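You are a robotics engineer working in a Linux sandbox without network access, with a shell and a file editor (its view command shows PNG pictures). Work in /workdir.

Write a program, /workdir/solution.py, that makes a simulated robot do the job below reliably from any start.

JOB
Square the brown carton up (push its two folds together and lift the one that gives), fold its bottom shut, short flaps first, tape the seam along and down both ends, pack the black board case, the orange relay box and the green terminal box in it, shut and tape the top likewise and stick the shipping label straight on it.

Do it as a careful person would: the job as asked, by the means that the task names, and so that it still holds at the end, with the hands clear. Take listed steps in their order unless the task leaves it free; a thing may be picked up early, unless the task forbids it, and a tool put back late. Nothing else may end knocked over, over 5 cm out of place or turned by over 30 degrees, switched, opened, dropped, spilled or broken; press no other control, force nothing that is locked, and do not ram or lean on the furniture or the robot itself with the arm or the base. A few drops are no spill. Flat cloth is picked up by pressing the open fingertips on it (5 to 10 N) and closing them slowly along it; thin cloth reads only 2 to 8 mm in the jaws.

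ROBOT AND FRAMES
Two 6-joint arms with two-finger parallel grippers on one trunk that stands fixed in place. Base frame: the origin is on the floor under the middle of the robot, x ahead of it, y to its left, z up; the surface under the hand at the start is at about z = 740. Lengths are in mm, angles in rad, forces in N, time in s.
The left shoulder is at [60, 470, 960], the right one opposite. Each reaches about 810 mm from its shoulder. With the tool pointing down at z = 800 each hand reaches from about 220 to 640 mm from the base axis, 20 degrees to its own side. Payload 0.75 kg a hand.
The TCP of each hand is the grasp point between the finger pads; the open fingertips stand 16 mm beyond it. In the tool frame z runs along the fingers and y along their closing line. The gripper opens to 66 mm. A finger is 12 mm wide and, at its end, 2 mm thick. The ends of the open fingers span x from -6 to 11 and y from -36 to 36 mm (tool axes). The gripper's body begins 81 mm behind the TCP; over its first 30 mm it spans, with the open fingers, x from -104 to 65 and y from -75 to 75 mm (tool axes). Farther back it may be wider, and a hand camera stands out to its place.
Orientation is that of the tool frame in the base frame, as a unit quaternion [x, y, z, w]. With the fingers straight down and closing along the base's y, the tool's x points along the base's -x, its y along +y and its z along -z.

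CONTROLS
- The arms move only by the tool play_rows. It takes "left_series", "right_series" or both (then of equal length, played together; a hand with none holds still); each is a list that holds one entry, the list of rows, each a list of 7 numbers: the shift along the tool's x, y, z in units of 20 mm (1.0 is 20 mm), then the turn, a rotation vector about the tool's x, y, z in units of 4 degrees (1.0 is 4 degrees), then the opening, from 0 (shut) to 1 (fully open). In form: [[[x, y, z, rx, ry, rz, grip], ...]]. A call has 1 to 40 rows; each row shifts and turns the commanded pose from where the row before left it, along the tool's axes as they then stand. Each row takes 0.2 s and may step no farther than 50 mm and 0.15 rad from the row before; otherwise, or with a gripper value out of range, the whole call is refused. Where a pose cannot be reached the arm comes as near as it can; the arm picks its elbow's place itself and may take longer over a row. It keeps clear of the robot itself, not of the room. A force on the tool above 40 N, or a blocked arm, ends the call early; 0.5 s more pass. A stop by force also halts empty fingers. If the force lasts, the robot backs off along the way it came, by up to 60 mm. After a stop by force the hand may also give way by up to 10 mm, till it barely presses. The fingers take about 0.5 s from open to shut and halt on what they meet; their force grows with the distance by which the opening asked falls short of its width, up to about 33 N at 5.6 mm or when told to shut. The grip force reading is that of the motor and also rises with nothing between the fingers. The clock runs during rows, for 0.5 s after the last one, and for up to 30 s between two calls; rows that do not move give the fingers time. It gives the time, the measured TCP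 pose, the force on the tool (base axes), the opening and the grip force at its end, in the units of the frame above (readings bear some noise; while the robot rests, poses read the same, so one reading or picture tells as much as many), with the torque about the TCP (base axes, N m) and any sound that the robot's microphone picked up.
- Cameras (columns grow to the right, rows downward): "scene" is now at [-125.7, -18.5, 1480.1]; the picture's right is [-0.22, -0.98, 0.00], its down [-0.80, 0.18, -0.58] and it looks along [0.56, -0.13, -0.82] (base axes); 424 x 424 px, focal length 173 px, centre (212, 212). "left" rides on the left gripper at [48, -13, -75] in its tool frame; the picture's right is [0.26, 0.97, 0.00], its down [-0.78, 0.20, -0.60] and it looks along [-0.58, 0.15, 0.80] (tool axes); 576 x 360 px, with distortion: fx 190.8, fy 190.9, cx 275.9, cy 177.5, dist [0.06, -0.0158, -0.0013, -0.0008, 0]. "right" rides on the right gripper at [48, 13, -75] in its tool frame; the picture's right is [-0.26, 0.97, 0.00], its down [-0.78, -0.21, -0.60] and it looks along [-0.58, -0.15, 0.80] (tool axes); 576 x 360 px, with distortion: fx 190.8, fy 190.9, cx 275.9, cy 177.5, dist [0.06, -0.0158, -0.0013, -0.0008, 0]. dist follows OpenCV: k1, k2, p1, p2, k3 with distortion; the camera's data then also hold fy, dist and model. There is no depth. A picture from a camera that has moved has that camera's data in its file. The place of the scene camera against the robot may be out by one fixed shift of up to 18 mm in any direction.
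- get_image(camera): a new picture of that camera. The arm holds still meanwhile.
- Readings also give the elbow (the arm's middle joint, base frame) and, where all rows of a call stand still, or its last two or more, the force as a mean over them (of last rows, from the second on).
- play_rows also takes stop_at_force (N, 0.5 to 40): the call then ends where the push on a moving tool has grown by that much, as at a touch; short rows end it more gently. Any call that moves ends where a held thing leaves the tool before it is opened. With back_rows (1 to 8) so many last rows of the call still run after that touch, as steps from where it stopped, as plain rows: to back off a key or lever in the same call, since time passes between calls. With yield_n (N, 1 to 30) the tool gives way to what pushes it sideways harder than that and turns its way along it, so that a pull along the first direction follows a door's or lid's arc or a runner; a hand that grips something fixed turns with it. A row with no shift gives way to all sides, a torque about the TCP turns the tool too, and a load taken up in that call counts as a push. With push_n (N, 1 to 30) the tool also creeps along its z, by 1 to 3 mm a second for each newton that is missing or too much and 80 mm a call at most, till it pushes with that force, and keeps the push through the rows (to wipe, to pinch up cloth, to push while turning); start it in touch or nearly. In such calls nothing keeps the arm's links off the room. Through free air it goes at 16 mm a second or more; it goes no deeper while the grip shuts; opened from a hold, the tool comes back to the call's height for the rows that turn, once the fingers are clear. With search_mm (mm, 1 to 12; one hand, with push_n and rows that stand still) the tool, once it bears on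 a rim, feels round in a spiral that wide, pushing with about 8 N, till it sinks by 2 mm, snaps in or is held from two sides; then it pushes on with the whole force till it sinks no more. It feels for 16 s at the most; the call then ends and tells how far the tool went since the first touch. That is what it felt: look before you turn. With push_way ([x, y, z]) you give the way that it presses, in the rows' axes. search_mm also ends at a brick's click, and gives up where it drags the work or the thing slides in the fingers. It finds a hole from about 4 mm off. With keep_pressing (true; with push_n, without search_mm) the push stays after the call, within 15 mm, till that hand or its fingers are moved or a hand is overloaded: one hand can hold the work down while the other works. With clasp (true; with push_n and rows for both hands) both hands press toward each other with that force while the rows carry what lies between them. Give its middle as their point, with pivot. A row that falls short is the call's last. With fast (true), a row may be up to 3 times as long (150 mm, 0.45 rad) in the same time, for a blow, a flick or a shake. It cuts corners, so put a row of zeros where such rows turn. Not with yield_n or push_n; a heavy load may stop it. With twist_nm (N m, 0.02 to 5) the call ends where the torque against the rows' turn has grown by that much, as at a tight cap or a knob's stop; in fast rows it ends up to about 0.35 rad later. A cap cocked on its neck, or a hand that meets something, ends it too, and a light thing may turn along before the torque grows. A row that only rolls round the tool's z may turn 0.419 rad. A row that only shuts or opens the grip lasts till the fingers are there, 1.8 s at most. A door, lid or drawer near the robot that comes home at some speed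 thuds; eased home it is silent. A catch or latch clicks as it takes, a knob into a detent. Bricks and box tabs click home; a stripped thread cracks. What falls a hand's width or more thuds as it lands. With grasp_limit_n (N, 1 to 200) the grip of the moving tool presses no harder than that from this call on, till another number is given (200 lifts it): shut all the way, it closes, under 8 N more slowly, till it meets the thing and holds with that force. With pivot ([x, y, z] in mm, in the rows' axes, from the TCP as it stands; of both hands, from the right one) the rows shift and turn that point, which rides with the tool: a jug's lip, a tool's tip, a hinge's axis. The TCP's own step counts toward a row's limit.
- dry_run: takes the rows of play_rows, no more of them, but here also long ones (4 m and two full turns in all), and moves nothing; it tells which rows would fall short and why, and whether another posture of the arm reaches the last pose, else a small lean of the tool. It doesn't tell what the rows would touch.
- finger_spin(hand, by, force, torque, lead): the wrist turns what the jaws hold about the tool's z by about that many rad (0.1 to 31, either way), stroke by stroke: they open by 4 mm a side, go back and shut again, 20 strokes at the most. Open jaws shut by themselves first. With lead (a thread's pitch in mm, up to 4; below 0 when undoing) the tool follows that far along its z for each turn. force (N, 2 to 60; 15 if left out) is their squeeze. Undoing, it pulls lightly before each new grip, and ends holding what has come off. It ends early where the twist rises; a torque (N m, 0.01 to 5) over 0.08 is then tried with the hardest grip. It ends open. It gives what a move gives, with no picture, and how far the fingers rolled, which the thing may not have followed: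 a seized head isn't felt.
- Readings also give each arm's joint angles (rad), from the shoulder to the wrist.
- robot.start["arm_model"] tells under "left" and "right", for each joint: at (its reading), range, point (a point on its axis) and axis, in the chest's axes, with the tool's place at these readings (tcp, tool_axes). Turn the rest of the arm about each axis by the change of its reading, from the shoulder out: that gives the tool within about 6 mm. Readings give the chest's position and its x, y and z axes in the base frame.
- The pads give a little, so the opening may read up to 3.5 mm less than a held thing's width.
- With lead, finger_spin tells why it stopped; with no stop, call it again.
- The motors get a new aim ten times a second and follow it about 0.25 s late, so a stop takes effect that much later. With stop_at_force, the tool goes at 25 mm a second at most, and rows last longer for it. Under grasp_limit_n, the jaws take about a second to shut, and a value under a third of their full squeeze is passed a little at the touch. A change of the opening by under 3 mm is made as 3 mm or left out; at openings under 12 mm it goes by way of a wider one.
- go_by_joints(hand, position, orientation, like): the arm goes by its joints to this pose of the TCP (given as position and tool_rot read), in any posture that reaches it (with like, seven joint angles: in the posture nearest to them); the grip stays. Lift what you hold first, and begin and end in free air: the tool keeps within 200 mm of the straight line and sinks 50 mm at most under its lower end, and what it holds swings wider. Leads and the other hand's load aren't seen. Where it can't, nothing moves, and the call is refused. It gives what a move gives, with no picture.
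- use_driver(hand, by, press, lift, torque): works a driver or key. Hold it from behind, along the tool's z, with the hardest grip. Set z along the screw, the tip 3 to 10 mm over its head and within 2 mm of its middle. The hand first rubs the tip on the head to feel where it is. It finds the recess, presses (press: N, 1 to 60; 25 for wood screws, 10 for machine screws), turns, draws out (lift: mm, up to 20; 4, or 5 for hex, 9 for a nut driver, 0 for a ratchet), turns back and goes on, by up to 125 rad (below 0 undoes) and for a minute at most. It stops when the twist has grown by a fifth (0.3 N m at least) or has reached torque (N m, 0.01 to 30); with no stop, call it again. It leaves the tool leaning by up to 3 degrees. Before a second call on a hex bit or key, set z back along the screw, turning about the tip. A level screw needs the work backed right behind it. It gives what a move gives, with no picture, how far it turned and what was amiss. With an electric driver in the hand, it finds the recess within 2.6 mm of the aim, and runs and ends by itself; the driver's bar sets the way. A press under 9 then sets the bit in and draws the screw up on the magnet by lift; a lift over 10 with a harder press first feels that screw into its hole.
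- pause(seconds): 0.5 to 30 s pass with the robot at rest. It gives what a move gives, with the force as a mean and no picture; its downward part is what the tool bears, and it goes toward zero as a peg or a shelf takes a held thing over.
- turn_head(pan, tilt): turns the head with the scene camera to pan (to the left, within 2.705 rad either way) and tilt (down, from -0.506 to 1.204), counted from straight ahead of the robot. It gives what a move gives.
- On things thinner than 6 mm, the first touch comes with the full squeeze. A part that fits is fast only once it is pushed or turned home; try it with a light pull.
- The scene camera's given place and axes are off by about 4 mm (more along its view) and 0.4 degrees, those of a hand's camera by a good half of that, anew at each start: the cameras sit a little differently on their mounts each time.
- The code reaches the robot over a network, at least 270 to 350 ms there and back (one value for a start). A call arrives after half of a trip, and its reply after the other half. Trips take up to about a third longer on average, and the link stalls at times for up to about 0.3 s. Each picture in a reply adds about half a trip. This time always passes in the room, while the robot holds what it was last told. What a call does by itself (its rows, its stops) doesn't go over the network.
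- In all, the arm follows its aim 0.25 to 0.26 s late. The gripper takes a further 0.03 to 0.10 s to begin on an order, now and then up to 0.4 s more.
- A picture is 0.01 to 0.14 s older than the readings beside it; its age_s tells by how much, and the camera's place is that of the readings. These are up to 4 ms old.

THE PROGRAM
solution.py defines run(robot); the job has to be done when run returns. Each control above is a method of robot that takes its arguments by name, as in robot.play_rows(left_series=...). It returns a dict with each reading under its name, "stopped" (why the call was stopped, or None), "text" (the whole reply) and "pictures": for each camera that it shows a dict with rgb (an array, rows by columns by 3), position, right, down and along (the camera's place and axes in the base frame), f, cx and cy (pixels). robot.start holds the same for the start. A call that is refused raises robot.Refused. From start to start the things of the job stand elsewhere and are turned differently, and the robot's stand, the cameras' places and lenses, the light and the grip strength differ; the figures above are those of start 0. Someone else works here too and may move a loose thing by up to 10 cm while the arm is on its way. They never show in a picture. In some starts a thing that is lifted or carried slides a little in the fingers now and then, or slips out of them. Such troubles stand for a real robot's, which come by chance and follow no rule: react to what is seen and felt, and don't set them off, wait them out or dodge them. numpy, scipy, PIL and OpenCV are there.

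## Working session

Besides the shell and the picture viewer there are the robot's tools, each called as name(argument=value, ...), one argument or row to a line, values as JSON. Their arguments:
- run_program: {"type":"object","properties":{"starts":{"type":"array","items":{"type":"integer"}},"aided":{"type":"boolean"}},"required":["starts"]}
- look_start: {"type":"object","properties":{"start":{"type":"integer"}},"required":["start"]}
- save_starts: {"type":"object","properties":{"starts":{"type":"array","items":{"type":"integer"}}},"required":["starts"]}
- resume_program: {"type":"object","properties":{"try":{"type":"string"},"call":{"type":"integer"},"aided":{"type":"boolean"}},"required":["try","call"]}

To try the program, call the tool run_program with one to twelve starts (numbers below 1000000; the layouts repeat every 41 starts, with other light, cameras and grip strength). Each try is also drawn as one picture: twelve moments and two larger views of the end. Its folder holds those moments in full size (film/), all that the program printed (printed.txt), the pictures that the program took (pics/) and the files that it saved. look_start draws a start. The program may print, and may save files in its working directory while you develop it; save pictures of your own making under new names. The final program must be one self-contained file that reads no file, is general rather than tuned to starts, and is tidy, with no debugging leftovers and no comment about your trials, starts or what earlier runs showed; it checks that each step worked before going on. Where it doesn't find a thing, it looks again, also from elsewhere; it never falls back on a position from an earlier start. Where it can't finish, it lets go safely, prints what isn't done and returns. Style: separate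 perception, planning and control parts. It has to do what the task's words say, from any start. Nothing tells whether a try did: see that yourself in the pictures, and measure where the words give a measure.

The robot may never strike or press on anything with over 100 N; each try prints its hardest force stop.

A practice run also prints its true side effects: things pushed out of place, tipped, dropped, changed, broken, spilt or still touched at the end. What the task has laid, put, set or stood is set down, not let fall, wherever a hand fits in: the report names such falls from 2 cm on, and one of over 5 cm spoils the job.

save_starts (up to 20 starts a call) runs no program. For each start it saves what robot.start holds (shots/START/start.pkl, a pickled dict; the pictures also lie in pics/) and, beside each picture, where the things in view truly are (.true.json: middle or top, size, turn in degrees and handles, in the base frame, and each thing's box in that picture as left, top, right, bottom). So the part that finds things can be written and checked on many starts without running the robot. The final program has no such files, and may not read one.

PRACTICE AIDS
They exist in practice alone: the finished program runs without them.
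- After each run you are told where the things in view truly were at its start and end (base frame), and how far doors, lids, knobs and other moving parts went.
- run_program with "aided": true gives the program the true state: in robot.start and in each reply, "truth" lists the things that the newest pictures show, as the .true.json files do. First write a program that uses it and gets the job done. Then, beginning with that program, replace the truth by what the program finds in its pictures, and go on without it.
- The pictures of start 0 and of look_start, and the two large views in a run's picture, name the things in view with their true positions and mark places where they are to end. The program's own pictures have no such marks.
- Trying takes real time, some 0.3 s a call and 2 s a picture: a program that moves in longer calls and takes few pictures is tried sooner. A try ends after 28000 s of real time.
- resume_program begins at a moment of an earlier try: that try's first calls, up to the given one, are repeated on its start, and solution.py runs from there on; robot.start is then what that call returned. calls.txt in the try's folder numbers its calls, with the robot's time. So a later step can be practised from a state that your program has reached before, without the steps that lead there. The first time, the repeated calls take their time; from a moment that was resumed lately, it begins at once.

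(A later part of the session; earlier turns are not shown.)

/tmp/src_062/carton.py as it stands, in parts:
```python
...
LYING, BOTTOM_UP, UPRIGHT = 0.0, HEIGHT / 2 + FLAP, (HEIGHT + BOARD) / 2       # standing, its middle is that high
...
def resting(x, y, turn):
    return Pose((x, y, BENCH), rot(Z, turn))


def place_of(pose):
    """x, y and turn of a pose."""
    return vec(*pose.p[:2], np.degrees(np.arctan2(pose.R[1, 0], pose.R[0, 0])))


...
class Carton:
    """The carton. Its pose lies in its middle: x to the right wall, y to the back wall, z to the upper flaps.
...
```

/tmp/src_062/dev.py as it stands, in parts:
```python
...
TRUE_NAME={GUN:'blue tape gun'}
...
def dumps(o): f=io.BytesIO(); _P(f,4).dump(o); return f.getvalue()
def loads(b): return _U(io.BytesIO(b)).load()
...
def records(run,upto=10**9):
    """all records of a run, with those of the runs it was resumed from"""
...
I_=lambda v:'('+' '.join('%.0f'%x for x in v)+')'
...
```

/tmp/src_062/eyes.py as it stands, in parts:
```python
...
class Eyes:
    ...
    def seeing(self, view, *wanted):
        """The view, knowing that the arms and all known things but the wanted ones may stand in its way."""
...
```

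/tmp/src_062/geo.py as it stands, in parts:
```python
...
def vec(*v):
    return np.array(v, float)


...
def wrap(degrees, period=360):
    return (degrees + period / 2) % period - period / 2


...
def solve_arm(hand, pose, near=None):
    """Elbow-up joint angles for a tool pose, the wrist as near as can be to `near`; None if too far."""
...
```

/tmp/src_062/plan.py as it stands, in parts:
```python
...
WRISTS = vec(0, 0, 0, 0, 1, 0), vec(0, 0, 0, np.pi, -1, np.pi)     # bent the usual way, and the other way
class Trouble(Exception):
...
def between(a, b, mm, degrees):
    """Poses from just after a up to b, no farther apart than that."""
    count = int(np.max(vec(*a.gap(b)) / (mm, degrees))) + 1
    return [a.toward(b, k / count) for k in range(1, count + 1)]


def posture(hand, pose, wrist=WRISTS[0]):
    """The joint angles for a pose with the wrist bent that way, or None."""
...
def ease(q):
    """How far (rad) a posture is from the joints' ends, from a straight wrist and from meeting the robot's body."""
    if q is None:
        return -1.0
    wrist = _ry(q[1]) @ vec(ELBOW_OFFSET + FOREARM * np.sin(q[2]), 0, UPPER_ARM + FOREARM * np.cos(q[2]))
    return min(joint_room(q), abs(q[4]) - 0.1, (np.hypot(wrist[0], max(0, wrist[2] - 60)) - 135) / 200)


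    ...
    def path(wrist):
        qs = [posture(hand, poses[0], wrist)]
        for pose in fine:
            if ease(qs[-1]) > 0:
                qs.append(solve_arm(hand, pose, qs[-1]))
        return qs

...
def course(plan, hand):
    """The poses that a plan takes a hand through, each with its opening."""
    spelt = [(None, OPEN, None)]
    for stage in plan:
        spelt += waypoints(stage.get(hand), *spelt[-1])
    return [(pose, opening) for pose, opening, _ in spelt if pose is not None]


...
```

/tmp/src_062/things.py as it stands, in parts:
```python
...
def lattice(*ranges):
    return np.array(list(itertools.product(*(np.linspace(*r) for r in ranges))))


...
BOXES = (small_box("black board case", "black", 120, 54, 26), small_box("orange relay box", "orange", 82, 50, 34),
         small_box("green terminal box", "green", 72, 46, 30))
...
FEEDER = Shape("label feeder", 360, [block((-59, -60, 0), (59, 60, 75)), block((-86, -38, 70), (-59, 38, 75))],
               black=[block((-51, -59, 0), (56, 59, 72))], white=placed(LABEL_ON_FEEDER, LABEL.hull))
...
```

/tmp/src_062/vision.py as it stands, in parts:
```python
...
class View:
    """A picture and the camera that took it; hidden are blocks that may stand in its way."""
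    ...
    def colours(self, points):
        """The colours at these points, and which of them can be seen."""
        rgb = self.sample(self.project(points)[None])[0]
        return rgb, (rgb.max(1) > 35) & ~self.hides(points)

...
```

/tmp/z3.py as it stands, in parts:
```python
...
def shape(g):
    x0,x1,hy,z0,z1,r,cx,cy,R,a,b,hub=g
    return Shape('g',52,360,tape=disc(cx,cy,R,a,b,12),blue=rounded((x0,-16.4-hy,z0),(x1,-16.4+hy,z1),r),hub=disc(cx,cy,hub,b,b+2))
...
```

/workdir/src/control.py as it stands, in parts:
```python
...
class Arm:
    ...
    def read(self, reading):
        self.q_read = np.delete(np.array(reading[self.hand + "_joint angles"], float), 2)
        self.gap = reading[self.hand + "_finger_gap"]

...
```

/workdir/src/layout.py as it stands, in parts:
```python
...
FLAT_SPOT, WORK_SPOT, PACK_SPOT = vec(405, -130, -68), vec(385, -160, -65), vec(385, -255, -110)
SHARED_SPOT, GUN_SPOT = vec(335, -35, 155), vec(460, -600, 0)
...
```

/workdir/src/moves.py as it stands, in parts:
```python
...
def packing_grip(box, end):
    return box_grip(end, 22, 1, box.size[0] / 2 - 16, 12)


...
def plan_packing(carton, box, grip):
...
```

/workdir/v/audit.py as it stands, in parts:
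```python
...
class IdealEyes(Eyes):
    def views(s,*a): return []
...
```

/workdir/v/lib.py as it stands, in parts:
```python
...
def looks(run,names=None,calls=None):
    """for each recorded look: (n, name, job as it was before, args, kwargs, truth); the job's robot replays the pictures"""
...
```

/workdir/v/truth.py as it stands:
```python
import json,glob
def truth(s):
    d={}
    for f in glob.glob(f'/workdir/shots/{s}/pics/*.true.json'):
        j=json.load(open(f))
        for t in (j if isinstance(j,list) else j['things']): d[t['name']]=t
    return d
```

```bash
cd /workdir && cat v/show.py | head -30; python3 v/show.py 65_13 2 1.6 307 421 310 394
```

```text
"""show.py RUN cols scale calls... [o]  (o: overlay what the world held after the look); a:b ranges; cameras by s/l/r suffix"""
import sys; sys.path.insert(0,'/workdir/v')
from lib import *
run,cols,sc=sys.argv[1],int(sys.argv[2]),float(sys.argv[3]); a=sys.argv[4:]; over='o' in a; zoom=[float(x[1:]) for x in a if x[0]=='z']; at=[vec(*map(float,x[1:].split(','))) for x in a if x[0]=='@']
a=[x for x in a if x[0] not in 'oz@']
def want(n,cam):
    for x in a:
        c=x[-1] if x[-1] in 'slr' else None; x=x.rstrip('slr')
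        if (c is None or c==cam[0]) and (int(x.split(':')[0] or 0)<=n<=int(x.split(':')[1] or 9999) if ':' in x else int(x)==n): return True
pics={}; after={}
for r in records(run):
    if r[0]=='start': start0=r[2]
    if r[0]=='call' and r[2]=='get_image' and want(r[1],r[3]['camera']): pics[r[1]]=(r[3]['camera'],r[4]['pictures'][r[3]['camera']])
    if r[0]=='eye':
        for n in range(r[3],r[1]+1):
            if n in pics and (n>r[3] or r[7]): after[n]=r[6]
W,H=int(576*sc),int(360*sc); ims=[]
for n,(cam,p) in pics.items():
    im=p['rgb']; M=np.array([[sc,0,(sc-1)/2],[0,sc,(sc-1)/2]]); v=View(p); focus=at[0] if at else vec(420,-150,800)
    if n in after:
        job=Job(types.SimpleNamespace(start=start0)); restore(job,after[n]); v=View(p,job.rig.mounts[cam],job.rig.arms.get(cam))
    if cam=='scene' or zoom:
        u=v.project(focus[None])[0]; k=W/(p['f']*(1000 if cam=='scene' and not zoom else zoom[0])/np.linalg.norm(focus-v.pose.p)); M=np.array([[k,0,W/2-k*u[0]],[0,k,H/2-k*u[1]]])
    if cam!='scene' and p['down'][2]>-.3: M=-M; M[:,2]+=(W,H)
    im=cv2.warpAffine(im,M,(W,H),flags=cv2.INTER_CUBIC)
    if over and n in after:
        Wd=job.world; models=[s.painted(pose) for s,pose in Wd.places.items()]+[s.painted(job.rig.arms[h].pose@g.inv()) for h,(s,g) in Wd.loads.items()]+([Wd.carton.painted()] if Wd.carton else [])
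        for m in models:
            for paint in m:
                o=Outline(m,paint,v.pose.p,[],8.); P=o.points[(o.points-v.pose.p)@v.pose.R[:,2]>10]
[307, 310, 394, 421]
```

View /workdir/v/a.png

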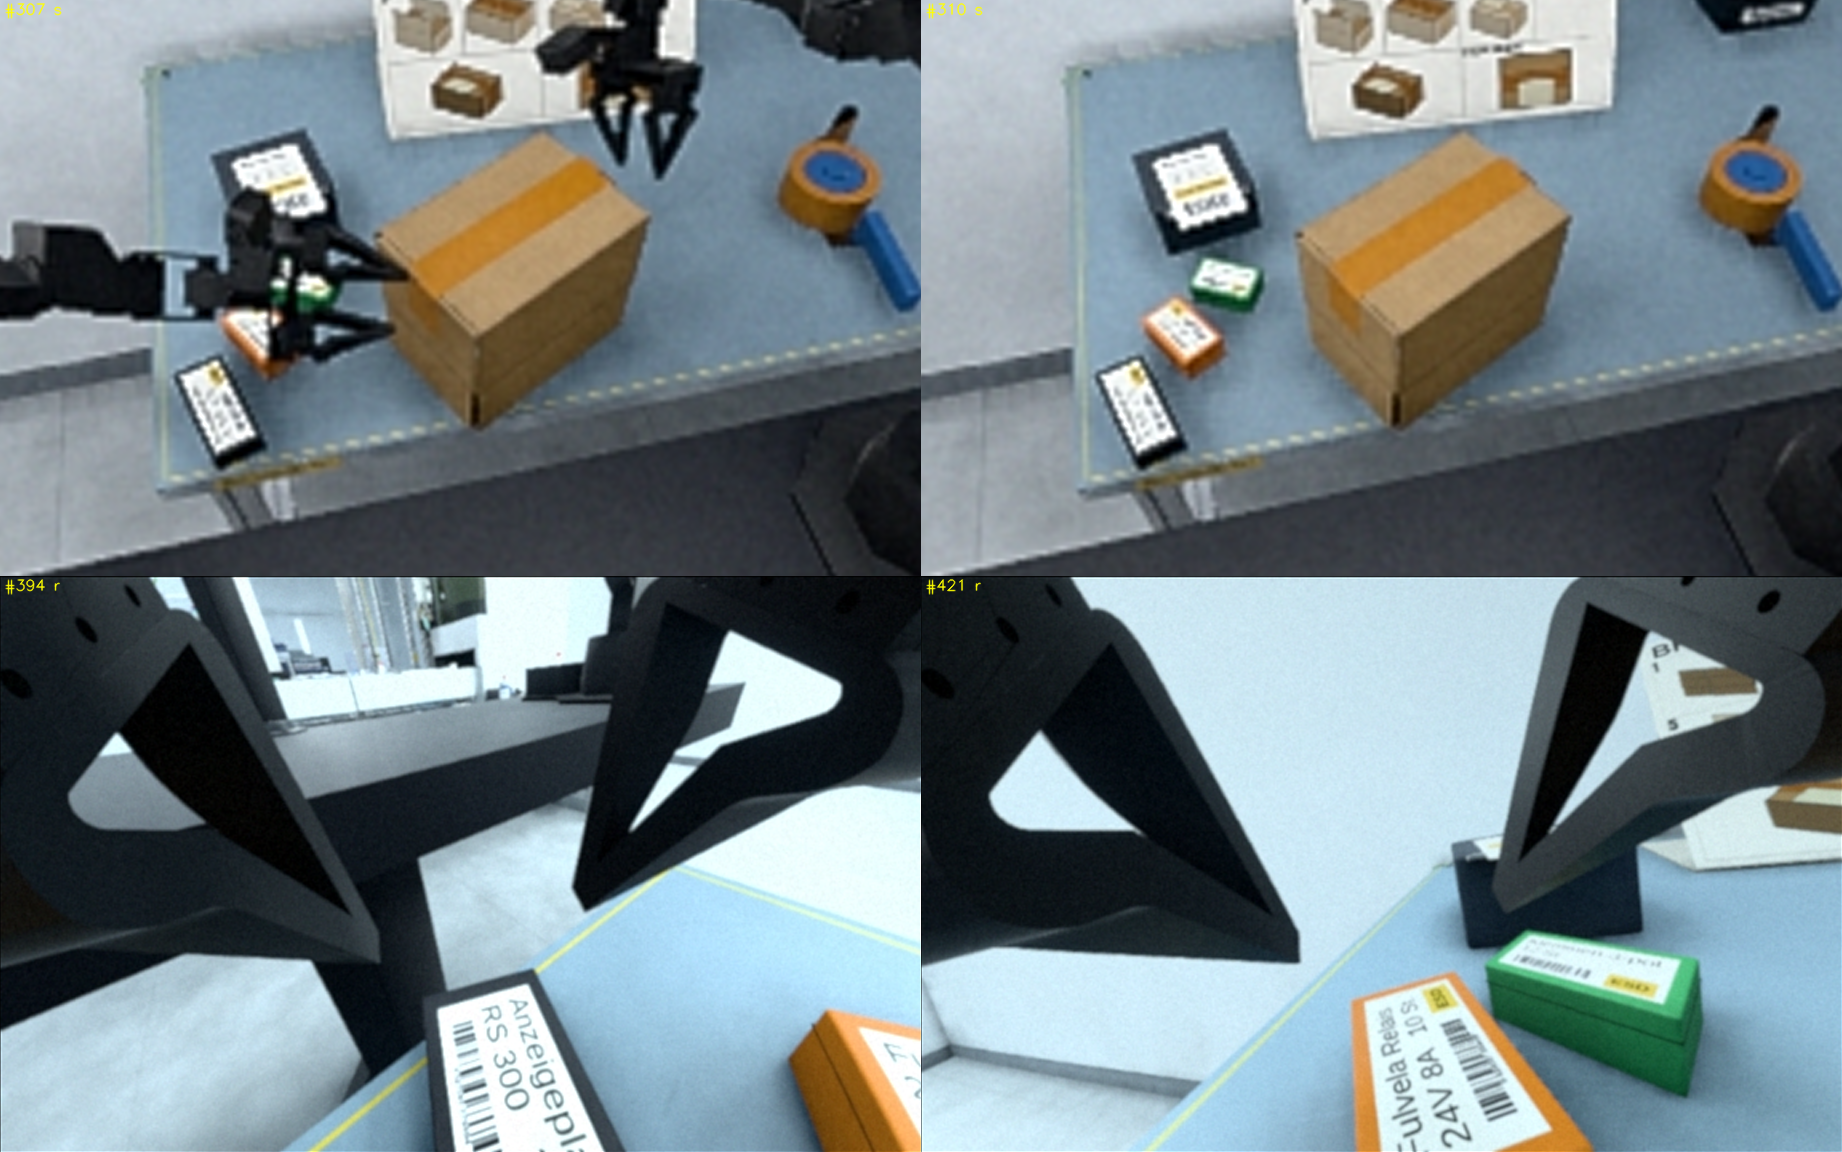

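```bash
cd /workdir && cat v/lib.py | head -60; grep -l "'eye'" v/*.py; nproc; cat src/plan.py
```

```text
import sys; sys.path.insert(0,'/workdir/v')
from truth import truth
import pickle,glob,time,types
for _f in open('/workdir/src/ORDER').read().split()+['dev']: exec(compile(open('/workdir/src/%s.py'%_f).read(),_f,'exec'))
def save(im,n='/workdir/v/a.png'): cv2.imwrite(n,im[:,:,::-1])
def start(s): return pickle.load(open(f'/workdir/shots/{s}/start.pkl','rb'))
def overlay(v,painted,k=1.5,reach=4,spacing=6.):
    k=k*(3 if v.camera=='scene' else 1); im=cv2.resize(v.rgb.clip(0,255).astype(np.uint8),None,fx=k,fy=k,interpolation=cv2.INTER_CUBIC); px=lambda u:tuple(int(round(x)) for x in (u+.5)*k-.5)
    pts=[]
    for paint in painted:
        o=Outline(painted,paint,v.pose.p,v.hidden,spacing)
        if not len(o.points): continue
        pts.append(o.points)
        for u in v.project(o.points[(o.points-v.pose.p)@v.pose.R[:,2]>10]): cv2.circle(im,px(u),1,(255,0,0),-1)
        if len(PAINTS[paint])>1:
            uv,_,f,_=find_edges(v,v.pose,o,reach)
            for u in uv[f]: cv2.circle(im,px(u),1,(0,255,0),-1)
    if v.camera=='scene':
        k0=k/3; W,H=int(576*k0),int(360*k0); c=px(v.project(np.vstack(pts).mean(0))) if pts else (W,H); x=int(np.clip(c[0]-W//2,0,im.shape[1]-W)); y=int(np.clip(c[1]-H//2,0,im.shape[0]-H)); im=im[y:y+H,x:x+W]
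    return np.ascontiguousarray(im)
def tile(ims,cols,name='/workdir/v/a.png'):
    H=min(i.shape[0] for i in ims); W=min(i.shape[1] for i in ims); ims=[i[:H,:W] for i in ims]
    while len(ims)%cols: ims.append(0*ims[0])
    save(np.vstack([np.hstack(ims[i:i+cols]) for i in range(0,len(ims),cols)]),name)
def looks(run,names=None,calls=None):
    """for each recorded look: (n, name, job as it was before, args, kwargs, truth); the job's robot replays the pictures"""
    pics={}
    for r in records(run):
        if r[0]=='start': start0=r[2]
        if r[0]=='call' and r[2]=='get_image': pics[r[1]]=r[2:]; pics.pop(r[1]-45,None)
        if r[0]=='eye' and (names is None or r[2] in names) and (calls is None or r[1] in calls):
            _,n,name,n0,args,before,after,view=r; a,k=loads(args); tap=Tap(None,start0,pics,n0-view); job=Job(tap); restore(job,before)
            if view: a[0]=job.rig.look(a[0])
            job.after=loads(after)[2]
            yield n,name,job,a,k,{t['name']:t for t in (pics[n][2].get('truth') or [])} if n in pics else {}
__all__=[k for k in list(globals()) if not k.startswith('__')]
v/gunlog.py
v/lib.py
v/show.py
2
# ---------------------------------------------------------------- planning: room for the arms
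FURNITURE = [block((200, -1500, 600), (1100, 600, BENCH)), block((-200, -640, 770), (180, 640, 835))]      # bench, robot's stand
PARK = vec(-0.1, -0.55, 1.5, 0, 1.5, 0)        # a posture that leaves the bench in the scene camera's view
JOINT_PACE = vec(16, 16, 14, 9, 9, 8)          # rows per rad
WRISTS = vec(0, 0, 0, 0, 1, 0), vec(0, 0, 0, np.pi, -1, np.pi)     # bent the usual way, and the other way


class Trouble(Exception):
    """Something did not work."""


def choose(options, merit, enough):
    """The first option whose merit is enough, else the one with the most; and that merit.

    The merit may yield several terms, of which the least counts."""
    best, most = None, -np.inf
    for option in options:
        terms, least = merit(option), np.inf
        for term in terms if isinstance(terms, types.GeneratorType) else [terms]:
            least = min(least, term)
            if least <= most:
                break
        else:
            best, most = option, least
        if most >= enough:
            break
    return best, most


def distances(points, blocks):
    """How far each point is from each block; below zero inside it."""
    R, p, half = (np.array(part) for part in zip(*((pose.R, pose.p, half) for pose, half in blocks)))
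    beyond = np.abs((points[None] - p[:, None]) @ R) - half[:, None]
    return np.linalg.norm(np.maximum(beyond, 0), axis=2) + np.minimum(beyond.max(2), 0)


def clearances(hand, q, skin, blocks):
    """How far each block is from the forearm and from the skin, which are points in the tool frame."""
    elbow, wrist, tool = arm_chain(hand, q)
    points = np.vstack([tool @ skin, np.linspace(elbow, wrist, 7)])
    return (distances(points, blocks) - np.r_[np.zeros(len(skin)), np.full(7, 38.0)]).min(1)


def between(a, b, mm, degrees):
    """Poses from just after a up to b, no farther apart than that."""
    count = int(np.max(vec(*a.gap(b)) / (mm, degrees))) + 1
    return [a.toward(b, k / count) for k in range(1, count + 1)]


def posture(hand, pose, wrist=WRISTS[0]):
    """The joint angles for a pose with the wrist bent that way, or None."""
    q = solve_arm(hand, pose, wrist)
    if q is not None:
        if q[4] * wrist[4] < 0:
            q[3:] = q[3] + np.pi, -q[4], q[5] + np.pi
        q[[3, 5]] = wrap(q[[3, 5]], 2 * np.pi)
    return q


def ease(q):
    """How far (rad) a posture is from the joints' ends, from a straight wrist and from meeting the robot's body."""
    if q is None:
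        return -1.0
    wrist = _ry(q[1]) @ vec(ELBOW_OFFSET + FOREARM * np.sin(q[2]), 0, UPPER_ARM + FOREARM * np.cos(q[2]))
    return min(joint_room(q), abs(q[4]) - 0.1, (np.hypot(wrist[0], max(0, wrist[2] - 60)) - 135) / 200)


def follow(hand, poses):
    """Joint angles along a list of poses, with the wrist bent the usual way if that will do; and their least ease."""
    fine = [pose for a, b in zip(poses, poses[1:]) for pose in between(a, b, 40, 8)]

    def path(wrist):
        qs = [posture(hand, poses[0], wrist)]
        for pose in fine:
            if ease(qs[-1]) > 0:
                qs.append(solve_arm(hand, pose, qs[-1]))
        return qs

    usual, other = ((qs, min(map(ease, qs))) for qs in map(path, WRISTS))
    return other if usual[1] < min(0.15, other[1] - 0.02) else usual


def hub(q):
    """A posture high above the bench, with the wrist bent a little the same way as in q."""
    return vec(-0.1, -0.4, 1.9, 0, 0.4 * np.sign(q[4]), 0)


def find_route(hand, start, end, skin, blocks, margin=25.0):
    """Joint angles to go through from start to end, clear of the blocks; nearer only close to either end."""
    near = [(clearances(hand, q, skin, blocks) - 3, tool_pose(hand, q).p) for q in (start, end)]
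    random = np.random.default_rng(1)

    def clear(a, b):
        for q in random.permutation(np.linspace(a, b, int(np.abs((b - a) * JOINT_PACE).max() * 1.5) + 2)):
            need = np.minimum(*(least + 0.1 * np.linalg.norm(tool_pose(hand, q).p - p) for least, p in near))
            if (clearances(hand, q, skin, blocks) < np.minimum(need, margin)).any():
                return False
        return True

    def nearby(q, spread):
        for _ in range(30):
            pose = tool_pose(hand, q + random.normal(size=6) * random.uniform(0, spread)).backed(random.uniform(0, 100))
            via = solve_arm(hand, pose.shifted(random.uniform(0, 200) * Z), q)
            if ease(via) > 0.15 and via[4] * end[4] > 0:
                return via
        return q

    def length(way):
        return np.linalg.norm(np.diff([start] + way, axis=0) * JOINT_PACE, axis=1).sum()

    if clear(start, end):
        return [end]
    ways = [[nearby(start + random.uniform() * (end - start), 0.3), end] for _ in range(80)]
    ways += [[nearby(start, 0.2), nearby(end, 0.2), end] for _ in range(250)]
    ways += [[nearby(start, 0.1), hub(end), nearby(end, 0.1), end] for _ in range(60)]
    for way in sorted(ways, key=length):
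        if all(clear(a, b) for a, b in zip([start] + way, way)):
            return way
    raise Trouble(f"there is no clear way for the {hand} arm")


def in_sight(hand, tool, points, opening=OPEN):
    """Which points a hand's camera sees past its own fingers."""
    camera = tool @ CAMERA[hand]
    c = camera.inv() @ points
    framed = (np.abs(c[:, 0]) < 1.2 * c[:, 2]) & (np.abs(c[:, 1]) < 0.8 * c[:, 2])
    return framed & ~rays_hit(finger_blocks(tool, opening), camera.p, points, 1)


def viewpoint(hand, start, points, eye, blocks):
    """A posture, clear of the blocks, whose camera shows the points from near that eye; None if there is none."""
    random, best = np.random.default_rng(3), (np.inf, None)
    for spread in np.linspace(0, 110, 1500):
        offset = random.normal(size=3) * spread
        sight = unit(points.mean(0) - eye - offset) + random.normal(size=3) * 0.25
        tool = Pose(eye + offset, axes(sight, x=random.normal(size=3))) @ CAMERA[hand].inv()
        q = posture(hand, tool)
        cost = np.linalg.norm(offset) + 2 * np.abs((q - start) * JOINT_PACE).max() if ease(q) > 0.15 else np.inf
        if cost < best[0]:
            cost += 400 * (1 - in_sight(hand, tool, points).mean())
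            if cost < best[0] and clearances(hand, q, hand_points(OPEN), blocks).min() > 30:
                best = (cost, q)
    return best[1]


def calibration_postures(hand, flat, blocks, count=8):
    """A tour of postures from which the flat carton tells most about the joints' zeros and the camera's mount."""
    base = resting(*flat.place) @ Pose(WIDTH / 2 * X)
    rim = base @ np.vstack([lattice((-185, 185, 7), (-124, 124, 2), (8, 8, 1)), lattice((-185, 185, 2), (-80, 80, 4), (8, 8, 1))])
    across = np.array([base.R[:, 1]] * 14 + [base.R[:, 0]] * 8)
    random, options = np.random.default_rng(2), []

    def information(q, seen):
        def pixels(x, points):
            camera = tool_pose(hand, q + x[:6] * ZERO_SPREAD) @ CAMERA[hand] @ small_pose(x[6:] * MOUNT_SPREAD)
            c = camera.inv() @ points[seen]
            return 190 * c[:, :2] / c[:, 2:]

        at = pixels(np.zeros(12), rim)
        normal = pixels(np.zeros(12), rim + across) - at
        normal /= np.linalg.norm(normal, axis=1)[:, None]
        slopes = np.array([((pixels(1e-3 * e, rim) - at) * normal).sum(1) for e in np.eye(12)]) / 1e-3
        return slopes @ slopes.T

    for _ in range(8000):
        eye = base.p + random.uniform((-220, -300, 170), (150, 420, 380))
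        sight = base.p + random.normal(size=3) * vec(50, 50, 0) - eye
        tool = Pose(eye, axes(sight, x=random.normal(size=3))) @ CAMERA[hand].inv()
        q = posture(hand, tool)
        if len(options) < 150 and ease(q) > 0.25 and abs(q[3]) < 2 and abs(q[5]) < 2.5:
            seen = in_sight(hand, tool, rim)
            if seen.sum() >= 13 and clearances(hand, q, hand_points(OPEN), blocks).min() > 50:
                options.append((q, information(q, seen)))
    if len(options) < count:
        raise Trouble(f"the {hand} hand cannot look at the carton")
    known, chosen, tour = np.eye(12), [], [PARK]
    for _ in range(count):
        q, gain = options.pop(int(np.argmax([np.linalg.slogdet(known + gain)[1] for _, gain in options])))
        known, chosen = known + gain, chosen + [q]
    while chosen:
        tour.append(chosen.pop(int(np.argmin([np.abs((q - tour[-1]) * JOINT_PACE).max() for q in chosen]))))
    return tour[1:]


def waypoints(way, pose=None, opening=None, push=None):
    """A hand's part of a stage, spelt out as (pose, opening, push); what a waypoint leaves out stays as it was."""
    spelt = []
    for point in [] if way is None else way if isinstance(way, list) else [way]:
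        for item in point if isinstance(point, tuple) else (point,):
            if isinstance(item, Pose):
                pose = item
            elif np.ndim(item):
                push = item
            else:
                opening = float(np.clip(item, 0, OPEN))
        spelt.append((pose, opening, push))
    return spelt


def course(plan, hand):
    """The poses that a plan takes a hand through, each with its opening."""
    spelt = [(None, OPEN, None)]
    for stage in plan:
        spelt += waypoints(stage.get(hand), *spelt[-1])
    return [(pose, opening) for pose, opening, _ in spelt if pose is not None]


def follow_plan(hand, plan):
    return follow(hand, [pose for pose, _ in course(plan, hand)])


def ease_of(plan):
    return min(follow_plan(hand, plan)[1] for hand in HANDS if course(plan, hand))


def sweep(plan, load=np.zeros((0, 3))):
    """The points that the hands pass in a plan, with a load in the right one."""
    cloud = []
    for hand in HANDS:
        way = course(plan, hand)
        for (a, _), (b, opening) in zip(way[:1] + way, way):
            skin = np.vstack([hand_points(opening)] + [load] * (hand == "right"))
            cloud += [pose @ skin for pose in between(a, b, 30, 12)]
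    return np.vstack(cloud)
```

```bash
cd /workdir && cat > v/ds.py <<'EOF'
"""dataset of looks for things: /tmp/ds.pkl"""
exec(open('/workdir/v/lib.py').read())
out=[]
for d in sorted(glob.glob('/workdir/runs/*')):
    b=os.path.basename(d)
    if int(b.split('_')[0]) not in map(int,sys.argv[1:]): continue
    run=b; T={}; truthat={}
    for r in records(run):
        if r[0]=='call':
            N={t['name']:t for t in r[4].get('truth') or []}; truthat[r[1]]=(N,r[2])
    for n,name,job,a,k,N in looks(run,('thing','closely')):
        if name=='thing': view,shape=a; view=job.eyes.seeing(view,shape)
        else: shape,hand=a; view=job.eyes.views([hand],shape)[0]
        tn=TRUE_NAME.get(shape,shape.name); t=N.get(tn); seen=t is not None
        if t is None:
            for m in sorted(truthat,key=lambda m:abs(m-n))[:14]:
                if tn in truthat[m][0]: t=truthat[m][0][tn]; break
        view.rgb=view.rgb.round().astype(np.uint8)
        out.append(dict(run=b,n=n,name=name,view=view.__dict__,shape=shape,last=job.world.places.get(shape),map=job.world.map,seen=seen,true=None if t is None else (vec(*t['centre'][:2],t['yaw']+90*(shape is FEEDER)),t['centre'][2],t.get('tilt'))))
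open('/tmp/ds.pkl','wb').write(dumps(out)); print(len(out))
EOF
time python3 v/ds.py 58 59 62 65; ls -la /tmp/ds.pkl; df -h /workdir /tmp | cat; free -g | head -2
```

```text
1009
-rw-r--r-- 1 agent agent 574344765 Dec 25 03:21 /tmp/ds.pkl
Filesystem      Size  Used Avail Use% Mounted on
/dev/vda        252G  6.8G   75G   9% /
/dev/vda        252G  6.8G   75G   9% /
               total        used        free      shared  buff/cache   available
Mem:               3           0           1           0           2           3
real	0m9.953s
user	0m6.492s
sys	0m3.314s
```

```bash
cd /workdir && cat > v/dsl.py <<'EOF'
exec(open('/workdir/v/lib.py').read())
DS=loads(open('/tmp/ds.pkl','rb').read())
def V(d):
    v=View.__new__(View); v.__dict__.update(d['view']); v.rgb=v.rgb.astype(np.float32); return v
def err(d,pose):
    if d['true'] is None: return np.full(3,np.nan)
    e=place_of(pose)-d['true'][0]; e[2]=wrap(e[2],d['shape'].period); return e
EOF
cat > /tmp/c.py <<'EOF'
exec(open('/workdir/v/dsl.py').read())
# colours of bench and box faces by run and camera
import collections
C=collections.defaultdict(list)
for d in DS:
    if d['true'] is None or not d['seen'] or d['shape'] not in BOXES or d['true'][2]: continue
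    v=V(d); P=resting(*d['true'][0]); s=d['shape'].size
    ring=P@np.array([(np.cos(a)*(s[0]/2+45),np.sin(a)*(s[1]/2+45),0) for a in np.linspace(0,6.28,40)])
    rgb,seen=v.colours(ring)
    if seen.sum()>8: C[d['run'],v.camera,'bench'].append(np.median(rgb[seen],0))
    if v.camera!='scene':
        rim=P@(s*lattice((-.4,.4,8),(-.445,.445,2),(1,1,1))); rgb,seen=v.colours(rim); seen=rgb.max(1)>5
        if seen.sum()>4: C[d['run'],v.camera,d['shape'].name[:3]].append(np.median(rgb[seen],0))
for k in sorted(C):
    if k[0].startswith('065') and (k[2]=='bench' or k[1]!='scene'): print(k[0][4:],k[1][0],k[2],len(C[k]),I_(np.median(C[k],0)),I_(np.std(C[k],0)),end=' | ' if k[1]!='scene' else '\n')
EOF
python3 /tmp/c.py
```

```text
start1 l bench 4 (153 175 177) (9 6 7) | start1 l gre 2 (158 181 190) (3 4 4) | start1 l ora 2 (161 142 97) (1 1 2) | start1 r bench 1 (181 196 201) (0 0 0) | start1 r ora 1 (216 193 194) (0 0 0) | start1 s bench 22 (155 164 161) (8 8 8)
start13 l bench 2 (129 147 156) (4 4 1) | start13 l bla 1 (38 42 46) (0 0 0) | start13 l ora 1 (197 113 43) (0 0 0) | start13 r bench 18 (171 213 238) (11 12 12) | start13 r bla 1 (81 101 115) (0 0 0) | start13 r gre 1 (82 177 126) (0 0 0) | start13 r ora 16 (224 162 87) (10 7 5) | start13 s bench 54 (129 149 164) (12 13 15)
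start14 l bench 5 (130 152 167) (4 4 4) | start14 l ora 5 (171 171 174) (20 17 51) | start14 r bench 3 (137 172 160) (19 20 24) | start14 r gre 3 (143 161 156) (21 28 31) | start14 s bench 27 (134 147 154) (12 13 13)
start19 l bench 2 (107 123 129) (4 4 4) | start19 l ora 2 (178 119 62) (1 14 31) | start19 r bench 1 (118 138 141) (0 0 0) | start19 r gre 1 (84 152 98) (0 0 0) | start19 s bench 12 (116 138 138) (6 7 7)
start2 l bench 2 (168 206 235) (1 1 1) | start2 l bla 1 (194 212 225) (0 0 0) | start2 l ora 1 (247 155 70) (0 0 0) | start2 r bench 1 (125 141 154) (0 0 0) | start2 r bla 1 (36 43 51) (0 0 0) | start2 s bench 16 (139 170 193) (7 8 10)
start25 l bench 1 (136 152 167) (0 0 0) | start25 l ora 1 (190 136 93) (0 0 0) | start25 r bench 2 (152 179 197) (5 6 6) | start25 r bla 1 (51 55 59) (0 0 0) | start25 r gre 1 (155 186 183) (0 0 0) | start25 s bench 13 (150 180 201) (3 3 4)
start27 l bench 7 (139 164 173) (7 9 10) | start27 l bla 1 (68 81 84) (0 0 0) | start27 l gre 1 (87 161 107) (0 0 0) | start27 l ora 5 (181 152 123) (30 5 28) | start27 r bench 1 (141 160 164) (0 0 0) | start27 r bla 1 (87 102 104) (0 0 0) | start27 s bench 26 (143 175 181) (7 8 7)
start3 r bench 1 (155 170 171) (0 0 0) | start3 r gre 1 (88 155 103) (0 0 0) | start3 s bench 10 (160 180 180) (3 4 4)
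start5 l bench 1 (107 135 158) (0 0 0) | start5 l ora 1 (154 125 126) (0 0 0) | start5 s bench 13 (109 138 158) (5 6 5)
start8 l bench 2 (135 150 157) (10 4 1) | start8 l bla 1 (28 30 34) (0 0 0) | start8 l gre 1 (82 151 99) (0 0 0) | start8 s bench 23 (148 170 179) (8 5 3)
```

```bash
cd /workdir && ./lg 65_2 460 472 | cut -c1-200; ./lg 65_13 394 417 | cut -c1-150; grep -l "left the tool" runs/0[5-6]*/log.txt; grep -h "left the tool" runs/0[5-6]*/log.txt | grep -v Trouble | cut -c1-220
```

```text
03:22:16
== 065_start2
#460 R(454 -283 972) e(2 -1 7)1
#461 R(295 -17 834) e(1 1 2)0
#462 R(296 -17 833) e(1 1 0)0
#463 right
*463 closely black(333 -34 155) err(-0 1 0) f0.69
#464 R(296 -17 833) e(-0 0 -0)0
#465 R(297 -17 794) e(-0 1 -1)0
#466 R(295 -18 764) e(-1 -1 -3)0
#467 R(296 -18 764) e(-1 -0 -4)0 g53.3
#468 R(297 -17 818) e(-0 0 1)0 F(0 2 -8) g53.3 |black (334 -35 806) y155 t0
!#469 R(378 -30 1084) e(-106 483 -132)139 F(-9 -9 -6) |black (327 88 753) y-51 t180 heard: thud stopped in row 9 (right hand): the held thing left the tool; the comma
!#472 auto pictures
! at play:1745 < swing:1788 < travel:1911 < approach:1931 < aim:2059 < aim_at_carton:2070 < pack:2354
! Trouble: a move ended early: stopped in row 9 (right hand): the held thing left the tool; the commanded pose is now the measured one
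03:22:16
== 065_start13
#394 right
*394 closely black(350 -38 156) err(1 -1 0) NO f0.29
#395 scene
*395 thing black(350 -32 165) err(1 5 9) s0.74 s0.65 s0.74 s0.53 s0.44 f0.39
#396 R(312 -21 833) e(1 1 0)1
#397 R(313 -19 797) e(2 2 1)1
#398 R(311 -22 795) e(-1 -0 -0)0
#399 R(310 -24 765) e(-2 -2 -3)1
#400 R(310 -24 764) e(-2 -2 -4)1 g55.1
#401 R(311 -22 817) e(-0 -0 -1)0 F(0 2 -8) g55.1 |black (351 -38 805) y-22 t0
#402 R(484 -512 1214) e(-0 0 -2)0 g55.1 |black (467 -503 1173) y164 t48
#403 J R(474 -511 1369) e(-10 1 153)45 g55.1 |black (492 -505 1327) y53 t94
#404 R(345 -241 963) e(0 -0 -1)0 g55.1 |black (384 -260 950) y-28 t1
#405 scene
*405 carton up (384 -256 -111) a92 (-25 1 4 2) err(1 -3 -0 0) a88 f0.87
#406 R(345 -241 964) e(1 -0 -1)0 F(-5 -3 -2) g54.8
#407 R(344 -241 820) e(-1 0 1)0 F(1 -0 3) g54.8 |black (382 -259 807) y-28 t1
#408 R(365 -184 793) e(-1 0 0)0 F(-7 -4 2) g54.8 |black (406 -198 779) y-27 t22
#409 R(367 -182 786) e(2 2 1)1 F(-2 -2 2) g54.8 |black (408 -195 773) y-27 t23
#410 R(368 -182 786) e(2 2 1)1 |black (409 -193 760) y-29 t0
#411 R(373 -197 808) e(1 0 -0)0
#412 R(344 -241 962) e(-1 0 -2)0
#413 R(344 -240 962) e(-1 0 -2)0
#414 R(473 -511 1371) e(-0 0 -0)0
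#415 J R(483 -514 1218) e(10 -3 -153)45
#416 R(403 -222 951) e(1 -1 0)0
#417 right
*417 share right print 0.8
@9 pack the orange relay box (#417, 1035 s, cpu 57)
runs/059_start0/log.txt
runs/065_start2/log.txt
!#80 L(389 45 841) e(-27 -72 28)115 F(1 -0 -0) |orange (392 35 757) y49 t0 stopped in row 8 (left hand): the held thing left the tool; the comman
!#469 R(378 -30 1084) e(-106 483 -132)139 F(-9 -9 -6) |black (327 88 753) y-51 t180 heard: thud stopped in row 9 (right hand): the held thing left the tool; the comma
```

```bash
cd /workdir && ls runs/059_start0 runs/065_start2; cat runs/065_start2/printed.txt | head; grep -rl "dropped" runs/059_start0 runs/065_start2 --include=*.txt --include=*.json; cat > /tmp/w.py <<'EOF'
exec(open('/workdir/v/lib.py').read())
c=Carton(PACK_SPOT,UPRIGHT,90)
for box in BOXES:
  for end in (1,-1):
    g=packing_grip(box,end); plan=plan_packing(c,box,g); poses=[p for p,_ in course(plan,'right')]
    o=[]
    for w in WRISTS:
        qs=[posture('right',poses[0],w)]
        for a,b in zip(poses,poses[1:]):
            for p in between(a,b,40,8): qs.append(solve_arm('right',p,qs[-1]))
        o.append('%.2f %s'%(min(map(ease,qs)),I_(np.degrees(qs[0]))))
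    print(box.name[:5],end,o)
    for w in WRISTS:
        t=resting(*SHARED_SPOT)@g; q=posture('right',t,w); print('    pick',None if q is None else (round(ease(q),2),I_(np.degrees(q))),end='')
    print()
EOF
python3 /tmp/w.py; sed -n 1,151p src/geo.py | grep -n "RANGE\|LIMIT\|def " 
```

```text
runs/059_start0:
calls.pkl
calls.txt
film
film.png
log.txt
pics
printed.txt
solution.py

runs/065_start2:
calls.pkl
calls.txt
film
film.png
log.txt
pics
printed.txt
solution.py
black 1 ['0.14 (30 13 95 17 87 -133)', '0.20 (30 13 95 -163 -87 47)']
    pick (np.float64(0.39), '(62 48 76 -26 58 101)')    pick (np.float64(0.37), '(62 48 76 154 -58 -79)')
black -1 ['0.14 (30 13 95 17 87 -133)', '0.20 (30 13 95 -163 -87 47)']
    pick (np.float64(0.37), '(54 49 73 24 65 -113)')    pick (np.float64(0.33), '(54 49 73 -156 -65 67)')
orang 1 ['0.60 (30 13 95 17 87 -133)', '-0.02 (30 13 95 -163 -87 47)']
    pick (np.float64(0.4), '(64 47 76 -26 59 103)')    pick (np.float64(0.37), '(64 47 76 154 -59 -77)')
orang -1 ['0.60 (30 13 95 17 87 -133)', '-0.02 (30 13 95 -163 -87 47)']
    pick (np.float64(0.35), '(52 50 71 24 66 -114)')    pick (np.float64(0.32), '(52 50 71 -156 -66 66)')
green 1 ['0.56 (30 13 95 17 87 -133)', '0.20 (30 13 95 -163 -87 47)']
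    pick (np.float64(0.4), '(64 47 76 -26 59 103)')    pick (np.float64(0.37), '(64 47 76 154 -59 -77)')
green -1 ['0.56 (30 13 95 17 87 -133)', '0.20 (30 13 95 -163 -87 47)']
    pick (np.float64(0.35), '(51 50 71 23 66 -115)')    pick (np.float64(0.32), '(51 50 71 -157 -66 65)')
6:def vec(*v):
10:def unit(v):
15:def rot(axis, degrees):
19:def rotvec(R):
23:def from_rotvec(v):
27:def axes(z, x=None, y=None):
42:    def __init__(self, p=(0, 0, 0), R=np.eye(3)):
45:    def __matmul__(self, other):
50:    def inv(self):
53:    def shifted(self, d):
56:    def backed(self, mm):
59:    def turned(self, R, about):
62:    def toward(self, other, t):
65:    def gap(self, other):
70:def wrap(degrees, period=360):
82:def _rz(a):
87:def _ry(a):
92:def arm_chain(hand, q):
103:def tool_pose(hand, q):
107:def joint_torques(hand, q, forces):
118:def weight_torques(hand, q):
125:def solve_arm(hand, pose, near=None):
147:def joint_room(q):
```

```bash
cd /workdir && ./lg 65_8 150 235 | grep -v "^#[0-9]* \(scene\|left\|right\)$" | cut -c1-175
```

```text
03:22:52
== 065_start8
#150 R(491 -443 850) e(1 -0 3)0
#151 L(386 -60 821) e(-1 -0 -2)0 R(490 -444 846) e(0 -2 -1)1
*152 carton ly (420 -191 -75) a1 (0 -0 0 0) err(-2 -1 -1 -0) a2 f0.99
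#153 L(386 -59 821) e(-1 1 -3)0 R(488 -444 844) e(-1 -1 -3)1
#154 L(386 -61 763) e(-1 2 -3)0 R(488 -435 785) e(1 -1 1)1
#155 L(388 -62 764) e(0 1 -1)0 R(487 -433 782) e(-1 0 -1)0
#156 L(390 -64 753) e(2 0 -1)0 F(-9 11 11) R(486 -434 771) e(-1 -0 0)0 F(-6 -2 13)
#157 R(486 -429 776) e(0 0 -1)0
#158 L(393 -71 753) e(3 2 -1)0 F(-8 11 5) R(484 -422 776) e(-0 -0 -1)0
#159 L(392 -72 753) e(2 1 -1)0 F(-7 19 5) R(484 -419 776) e(-0 2 -0)0 F(6 -16 -5)
#160 L(387 -75 753) e(-3 -3 -1)1 F(-4 17 2) R(481 -410 792) e(-3 9 -2)1 F(13 -14 -6) |carton (419 -193 751) y-74 t5
#161 L(376 -84 755) e(-14 -12 1)2 F(-2 6 0) R(475 -386 809) e(-8 31 -3)4 F(8 -3 -5) |carton (416 -198 765) y-72 t12
!#164 auto pictures
#165 L(384 -92 761) e(-9 -10 7)1 F(-8 11 4) R(474 -385 844) e(-8 26 -4)4 F(1 1 -7) |carton (418 -201 775) y-73 t18
!#168 auto pictures
#169 L(374 -94 768) e(-16 -21 15)3 F(10 -13 -8) R(473 -372 781) e(-11 49 5)6 F(-7 -4 13) |carton (410 -178 755) y-72 t7
!#172 auto pictures
! at push_folds:2223 < square_up:2205
! Trouble: the carton does not give
#173 R(490 -450 827) e(-1 -0 -2)0 |carton (441 -236 762) y-76 t11
#174 L(381 -39 802) e(1 -2 1)0
#175 R(321 -497 1265) e(-3 -0 -3)0 |carton (444 -239 742) y-75 t0
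#176 L(323 495 1266) e(-1 -1 -2)0
@2 square the carton up (#176, 428 s, cpu 53)
*177 carton ly (441 -239 -76) a2 (0 -0 0 0) f0.99 f0.99 f0.99 f0.26 f0.25 f0.99 f0.27 f0.13
*178 carton ly (441 -240 -76) a1 (0 -0 0 0) f0.99
*179 thing tape(463 -638 -10) s0.92 f0.93
*180 thing orange(564 131 112) err(0 0 0) s0.81 f0.40
*181 thing green(341 110 -1) err(1 1 -1) s0.83 f0.64
*182 thing black(437 27 120) err(-3 1 1) s0.94 f0.43
#183 R(319 -497 1268) e(-5 -0 0)0
#184 R(458 -316 834) e(-1 -0 1)0
*185 carton ly (441 -240 -76) a2 (0 -0 0 0) err(-3 -1 -1 -0) a2 f0.98
#186 R(460 -314 768) e(2 1 5)1 F(-6 -3 20)
#187 R(439 -273 767) e(8 -10 4)2 F(4 -2 8) |carton (425 -196 742) y-75 t0
#188 R(429 -262 832) e(-3 1 -1)0 |carton (421 -191 742) y-75 t0
#189 R(320 -497 1265) e(-4 -0 -2)0
*190 carton ly (418 -191 -75) a2 (0 -0 0 0) f0.99
*191 thing tape(464 -638 -10) s0.92 f0.94
*192 thing orange(564 131 112) err(0 0 0) s0.81 f0.39
*193 thing green(341 110 -1) err(1 1 -1) s0.84 f0.64
*194 thing black(437 27 120) err(-3 1 1) s0.94 f0.43
#195 L(383 -60 821) e(-2 1 -2)0
#196 R(320 -496 1267) e(-4 1 -1)1
#197 R(488 -441 846) e(-2 1 -1)0
#198 L(384 -60 823) e(-1 1 -1)0 R(488 -442 847) e(-1 0 -0)0
*199 carton ly (419 -191 -75) a2 (0 -0 0 0) err(-3 -0 -1 -0) a2 f0.99
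#200 L(385 -61 825) e(-0 -0 2)0 R(489 -444 846) e(-0 -1 -1)0
#201 L(385 -63 765) e(-1 -0 -1)1 R(488 -436 783) e(1 -2 0)0
#202 L(386 -64 767) e(0 -1 1)0 R(484 -433 782) e(-3 1 -1)1
#203 R(491 -433 784) e(3 0 1)0
#204 L(386 -64 767) e(-0 -1 1)0 R(486 -434 785) e(-1 0 2)0
#205 L(385 -64 752) e(-1 1 -2)0 F(-8 13 11) R(484 -435 771) e(-3 -1 -1)1 F(-8 0 9)
#206 R(486 -430 777) e(0 -1 1)0
#207 R(485 -428 776) e(-1 1 -0)0
#208 L(390 -70 753) e(1 3 -1)1 F(-8 13 8) R(484 -421 777) e(0 1 1)0
#209 L(386 -74 754) e(-2 -1 0)1 F(-7 18 4) R(484 -420 776) e(-0 1 -0)1 F(14 -17 -6) |carton (418 -192 742) y-74 t0
#210 L(385 -75 754) e(-3 -2 0)1 F(-7 18 5) R(483 -420 792) e(-1 0 -1)1 F(12 -17 -6) |carton (418 -191 747) y-74 t3
#211 L(385 -74 753) e(-4 -1 -1)1 F(-10 20 4) R(482 -419 811) e(-0 -2 0)1 F(12 -15 -5) |carton (417 -191 752) y-74 t5
#212 L(389 -79 753) e(-2 3 -0)1 F(-14 26 7) R(482 -418 847) e(1 -6 0)1 F(4 -11 -3) |carton (421 -195 763) y-74 t11
#213 L(386 -75 755) e(-3 -2 1)1 F(9 -1 -8) R(483 -421 774) e(-1 -0 -2)1 F(-5 -17 6) |carton (418 -192 743) y-74 t0
! at push_folds:2223 < square_up:2205
! Trouble: the carton does not give
#214 R(490 -449 828) e(-2 1 0)0 |carton (407 -206 742) y-71 t0
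#215 L(380 -39 803) e(1 -1 2)0
#216 R(320 -496 1266) e(-4 0 -2)0
#217 L(326 494 1264) e(2 -2 -4)1
@2 square the carton up (#217, 517 s, cpu 59)
*218 carton ly (405 -206 -71) a2 (0 -0 0 0) f1.00 f1.00 f1.00 f0.51 f0.51 f1.00 f0.39 f0.37
*219 carton ly (405 -206 -71) a2 (0 -0 0 0) f1.00
*220 thing tape(463 -638 -10) s0.92 f0.95
*221 thing orange(564 131 112) err(0 0 0) s0.81 f0.40
*222 thing green(341 110 -1) err(1 1 -1) s0.83 f0.65
*223 thing black(437 27 120) err(-3 1 1) s0.94 f0.43
#224 L(365 -78 822) e(1 0 -2)0
#225 R(489 -452 845) e(-1 1 -1)0
#226 L(364 -78 825) e(-0 -0 2)1 R(489 -454 847) e(-1 -0 0)0
#227 L(363 -78 824) e(-1 0 0)1
*228 carton ly (405 -206 -71) a2 (0 -0 0 0) err(-2 -0 -1 -0) a2 f1.00
#229 L(363 -77 823) e(-1 0 -1)1 R(490 -454 847) e(-1 -0 1)0
#230 L(361 -79 763) e(-4 1 -2)1 R(487 -447 783) e(-1 -2 -0)0
#231 L(367 -81 766) e(2 -1 0)0 R(488 -445 784) e(0 -1 1)1
#232 L(367 -81 768) e(2 -0 3)0
#233 L(363 -79 763) e(-2 1 -3)0
#234 L(364 -80 753) e(-2 2 -1)0 F(-9 13 13) R(485 -445 771) e(-2 -1 -0)0 F(-5 -1 12)
#235 R(487 -440 776) e(1 0 -0)1
```

```bash
cd /workdir && ./lg 65_3 96 120 | grep -v "^#[0-9]* \(scene\|left\|right\)$" | cut -c1-175;  ./lg 65_2 165 185 | grep -v "^#[0-9]* \(scene\|left\|right\)$" | cut -c1-175
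```

```text
03:22:52
== 065_start3
#96 R(457 -446 784) e(-0 -1 1)0
#97 L(303 -95 754) e(-1 1 0)0 F(-4 11 12) R(458 -447 769) e(0 -1 -2)0 F(-4 1 5)
#98 R(458 -443 777) e(2 -2 2)1
#99 R(453 -440 774) e(-3 2 -2)1
#100 R(459 -441 777) e(3 0 2)0
#101 R(455 -441 775) e(-1 0 -0)0
#102 L(305 -102 754) e(-2 1 -0)0 F(-6 13 9) R(452 -435 775) e(-0 -2 -0)0
#103 L(306 -103 753) e(-1 0 -1)0 F(-7 18 4) R(452 -431 776) e(-0 3 1)1 F(10 -16 -4)
#104 L(306 -103 753) e(-1 0 -1)0 F(-6 17 4) R(451 -430 792) e(-1 3 1)1 F(16 -16 -4) Lw=8
#105 L(306 -104 754) e(-1 -0 -0)0 F(-7 16 3) R(449 -427 809) e(-1 2 -0)1 F(11 -12 -4) Lw=15
#106 L(309 -112 755) e(-2 0 1)0 F(-8 20 5) R(447 -422 846) e(-1 3 1)1 F(11 -8 -3) |carton (353 -220 742) y-66 t0 Lw=30
#107 L(318 -130 755) e(-2 1 1)0 F(-7 19 6) R(435 -393 901) e(0 -0 0)1 F(11 -4 0) |carton (361 -239 742) y-66 t0 Lw=59
#108 L(322 -138 754) e(-1 2 -0)0 F(-8 20 6) R(411 -339 922) e(0 -1 2)1 F(9 -3 7) |carton (365 -249 742) y-66 t0 Lw=88
#109 R(405 -326 916) e(-1 1 1)1 F(1 -4 13)
#110 L(303 -95 763) e(-0 -1 1)0 R(390 -291 913) e(-2 6 0)1 F(-6 -1 20) Lw=102
#111 L(269 -21 953) e(-2 -0 -1)0
!#112 R(364 -231 873) e(5 -10 6)1 F(-1 -2 4) |carton (369 -260 742) y-67 t0 Lw=135 stopped in row 20 (right hand): the force on the tool passed its limit
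!#115 auto pictures
! at play:1745 < move:1767 < perform:1936 < push_folds:2224 < square_up:2205
! Trouble: a move ended early: stopped in row 20 (right hand): the force on the tool passed its limit at 40 N (the readings are from after the stop); the commanded pose is now
#116 R(360 -224 936) e(-0 0 4)1 Lw=87
#117 L(254 11 993) e(-2 -2 -8)1
#118 R(319 -497 1270) e(-5 -0 2)1
#119 J R(312 -496 1264) e(-12 1 -3)2
#120 L(324 494 1260) e(-0 -3 -8)1
@2 square the carton up (#120, 315 s, cpu 40)
03:22:52
== 065_start2
#165 R(469 -312 976) e(0 -1 2)0
#166 R(469 -309 973) e(1 2 -1)0
#167 R(466 -311 975) e(-2 0 1)0
#168 R(468 -311 971) e(-1 0 -3)0
#169 L(424 -79 917) e(1 1 -4)0 F(4 -2 12) g2.7 R(443 -265 970) e(2 -2 -2)0 F(15 -3 0) |carton (316 -212 864) y-65 t90 RB=28
#170 L(418 -83 917) e(-6 -3 -3)1 F(-4 6 11) g2.7 R(422 -251 956) e(6 -6 2)1 F(14 -1 1) |carton (305 -211 864) y-67 t90 BT=-4 RB=52
#171 L(418 -83 918) e(-5 -3 -3)1 F(-0 -0 9) g2.9 R(414 -245 924) e(3 2 3)1 F(2 1 11) RB=94
#172 L(415 -83 917) e(-4 -1 0)5 F(0 2 18) g7.8 |carton (311 -209 864) y-66 t90 BB=29 BT=-0 LB=104 RB=99
#173 R(438 -304 984) e(0 1 -0)0
*174 carton bu (384 -180 -65) a88 (0 90 32 92) err(2 1 -0 1) a87 f0.84
#175 R(303 -262 982) e(-1 -1 -0)0
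#176 R(303 -262 982) e(-1 -1 -0)0
#177 L(415 -83 918) e(-4 -1 0)4 F(-0 10 14) g8.2 R(360 -236 973) e(3 -4 0)1 F(-10 -5 5) FB=43
#178 L(420 -81 921) e(-3 0 2)0 F(-7 17 9) g3.0 |carton (313 -212 864) y-64 t90 BB=11 LB=93
#179 L(418 -82 921) e(-4 -1 2)1 F(-10 14 10) g3.0 R(381 -229 931) e(5 -4 -0)1 F(-4 -3 6) |carton (310 -213 864) y-65 t90 FB=90 RB=93
#180 L(419 -82 921) e(-3 -1 3)1 g3.0 R(382 -228 931) e(6 -4 0)1 F(3 -2 13)
#181 L(431 -74 922) e(9 7 4)0
!#182 L(390 -48 927) e(-1 -18 -46)3 F(-5 10 -1) |carton (295 -203 865) y-54 t90 BB=-0 LB=90 RB=90 stopped in row 7 (left hand): the force on the tool passed its limit a
!#185 auto pictures
! at play:1745 < move:1767 < perform:1936 < run:1940 < shut:2264
! Trouble: a move ended early: stopped in row 7 (left hand): the force on the tool passed its limit at 40 N (the readings are from after the stop); the commanded pose is now t
```

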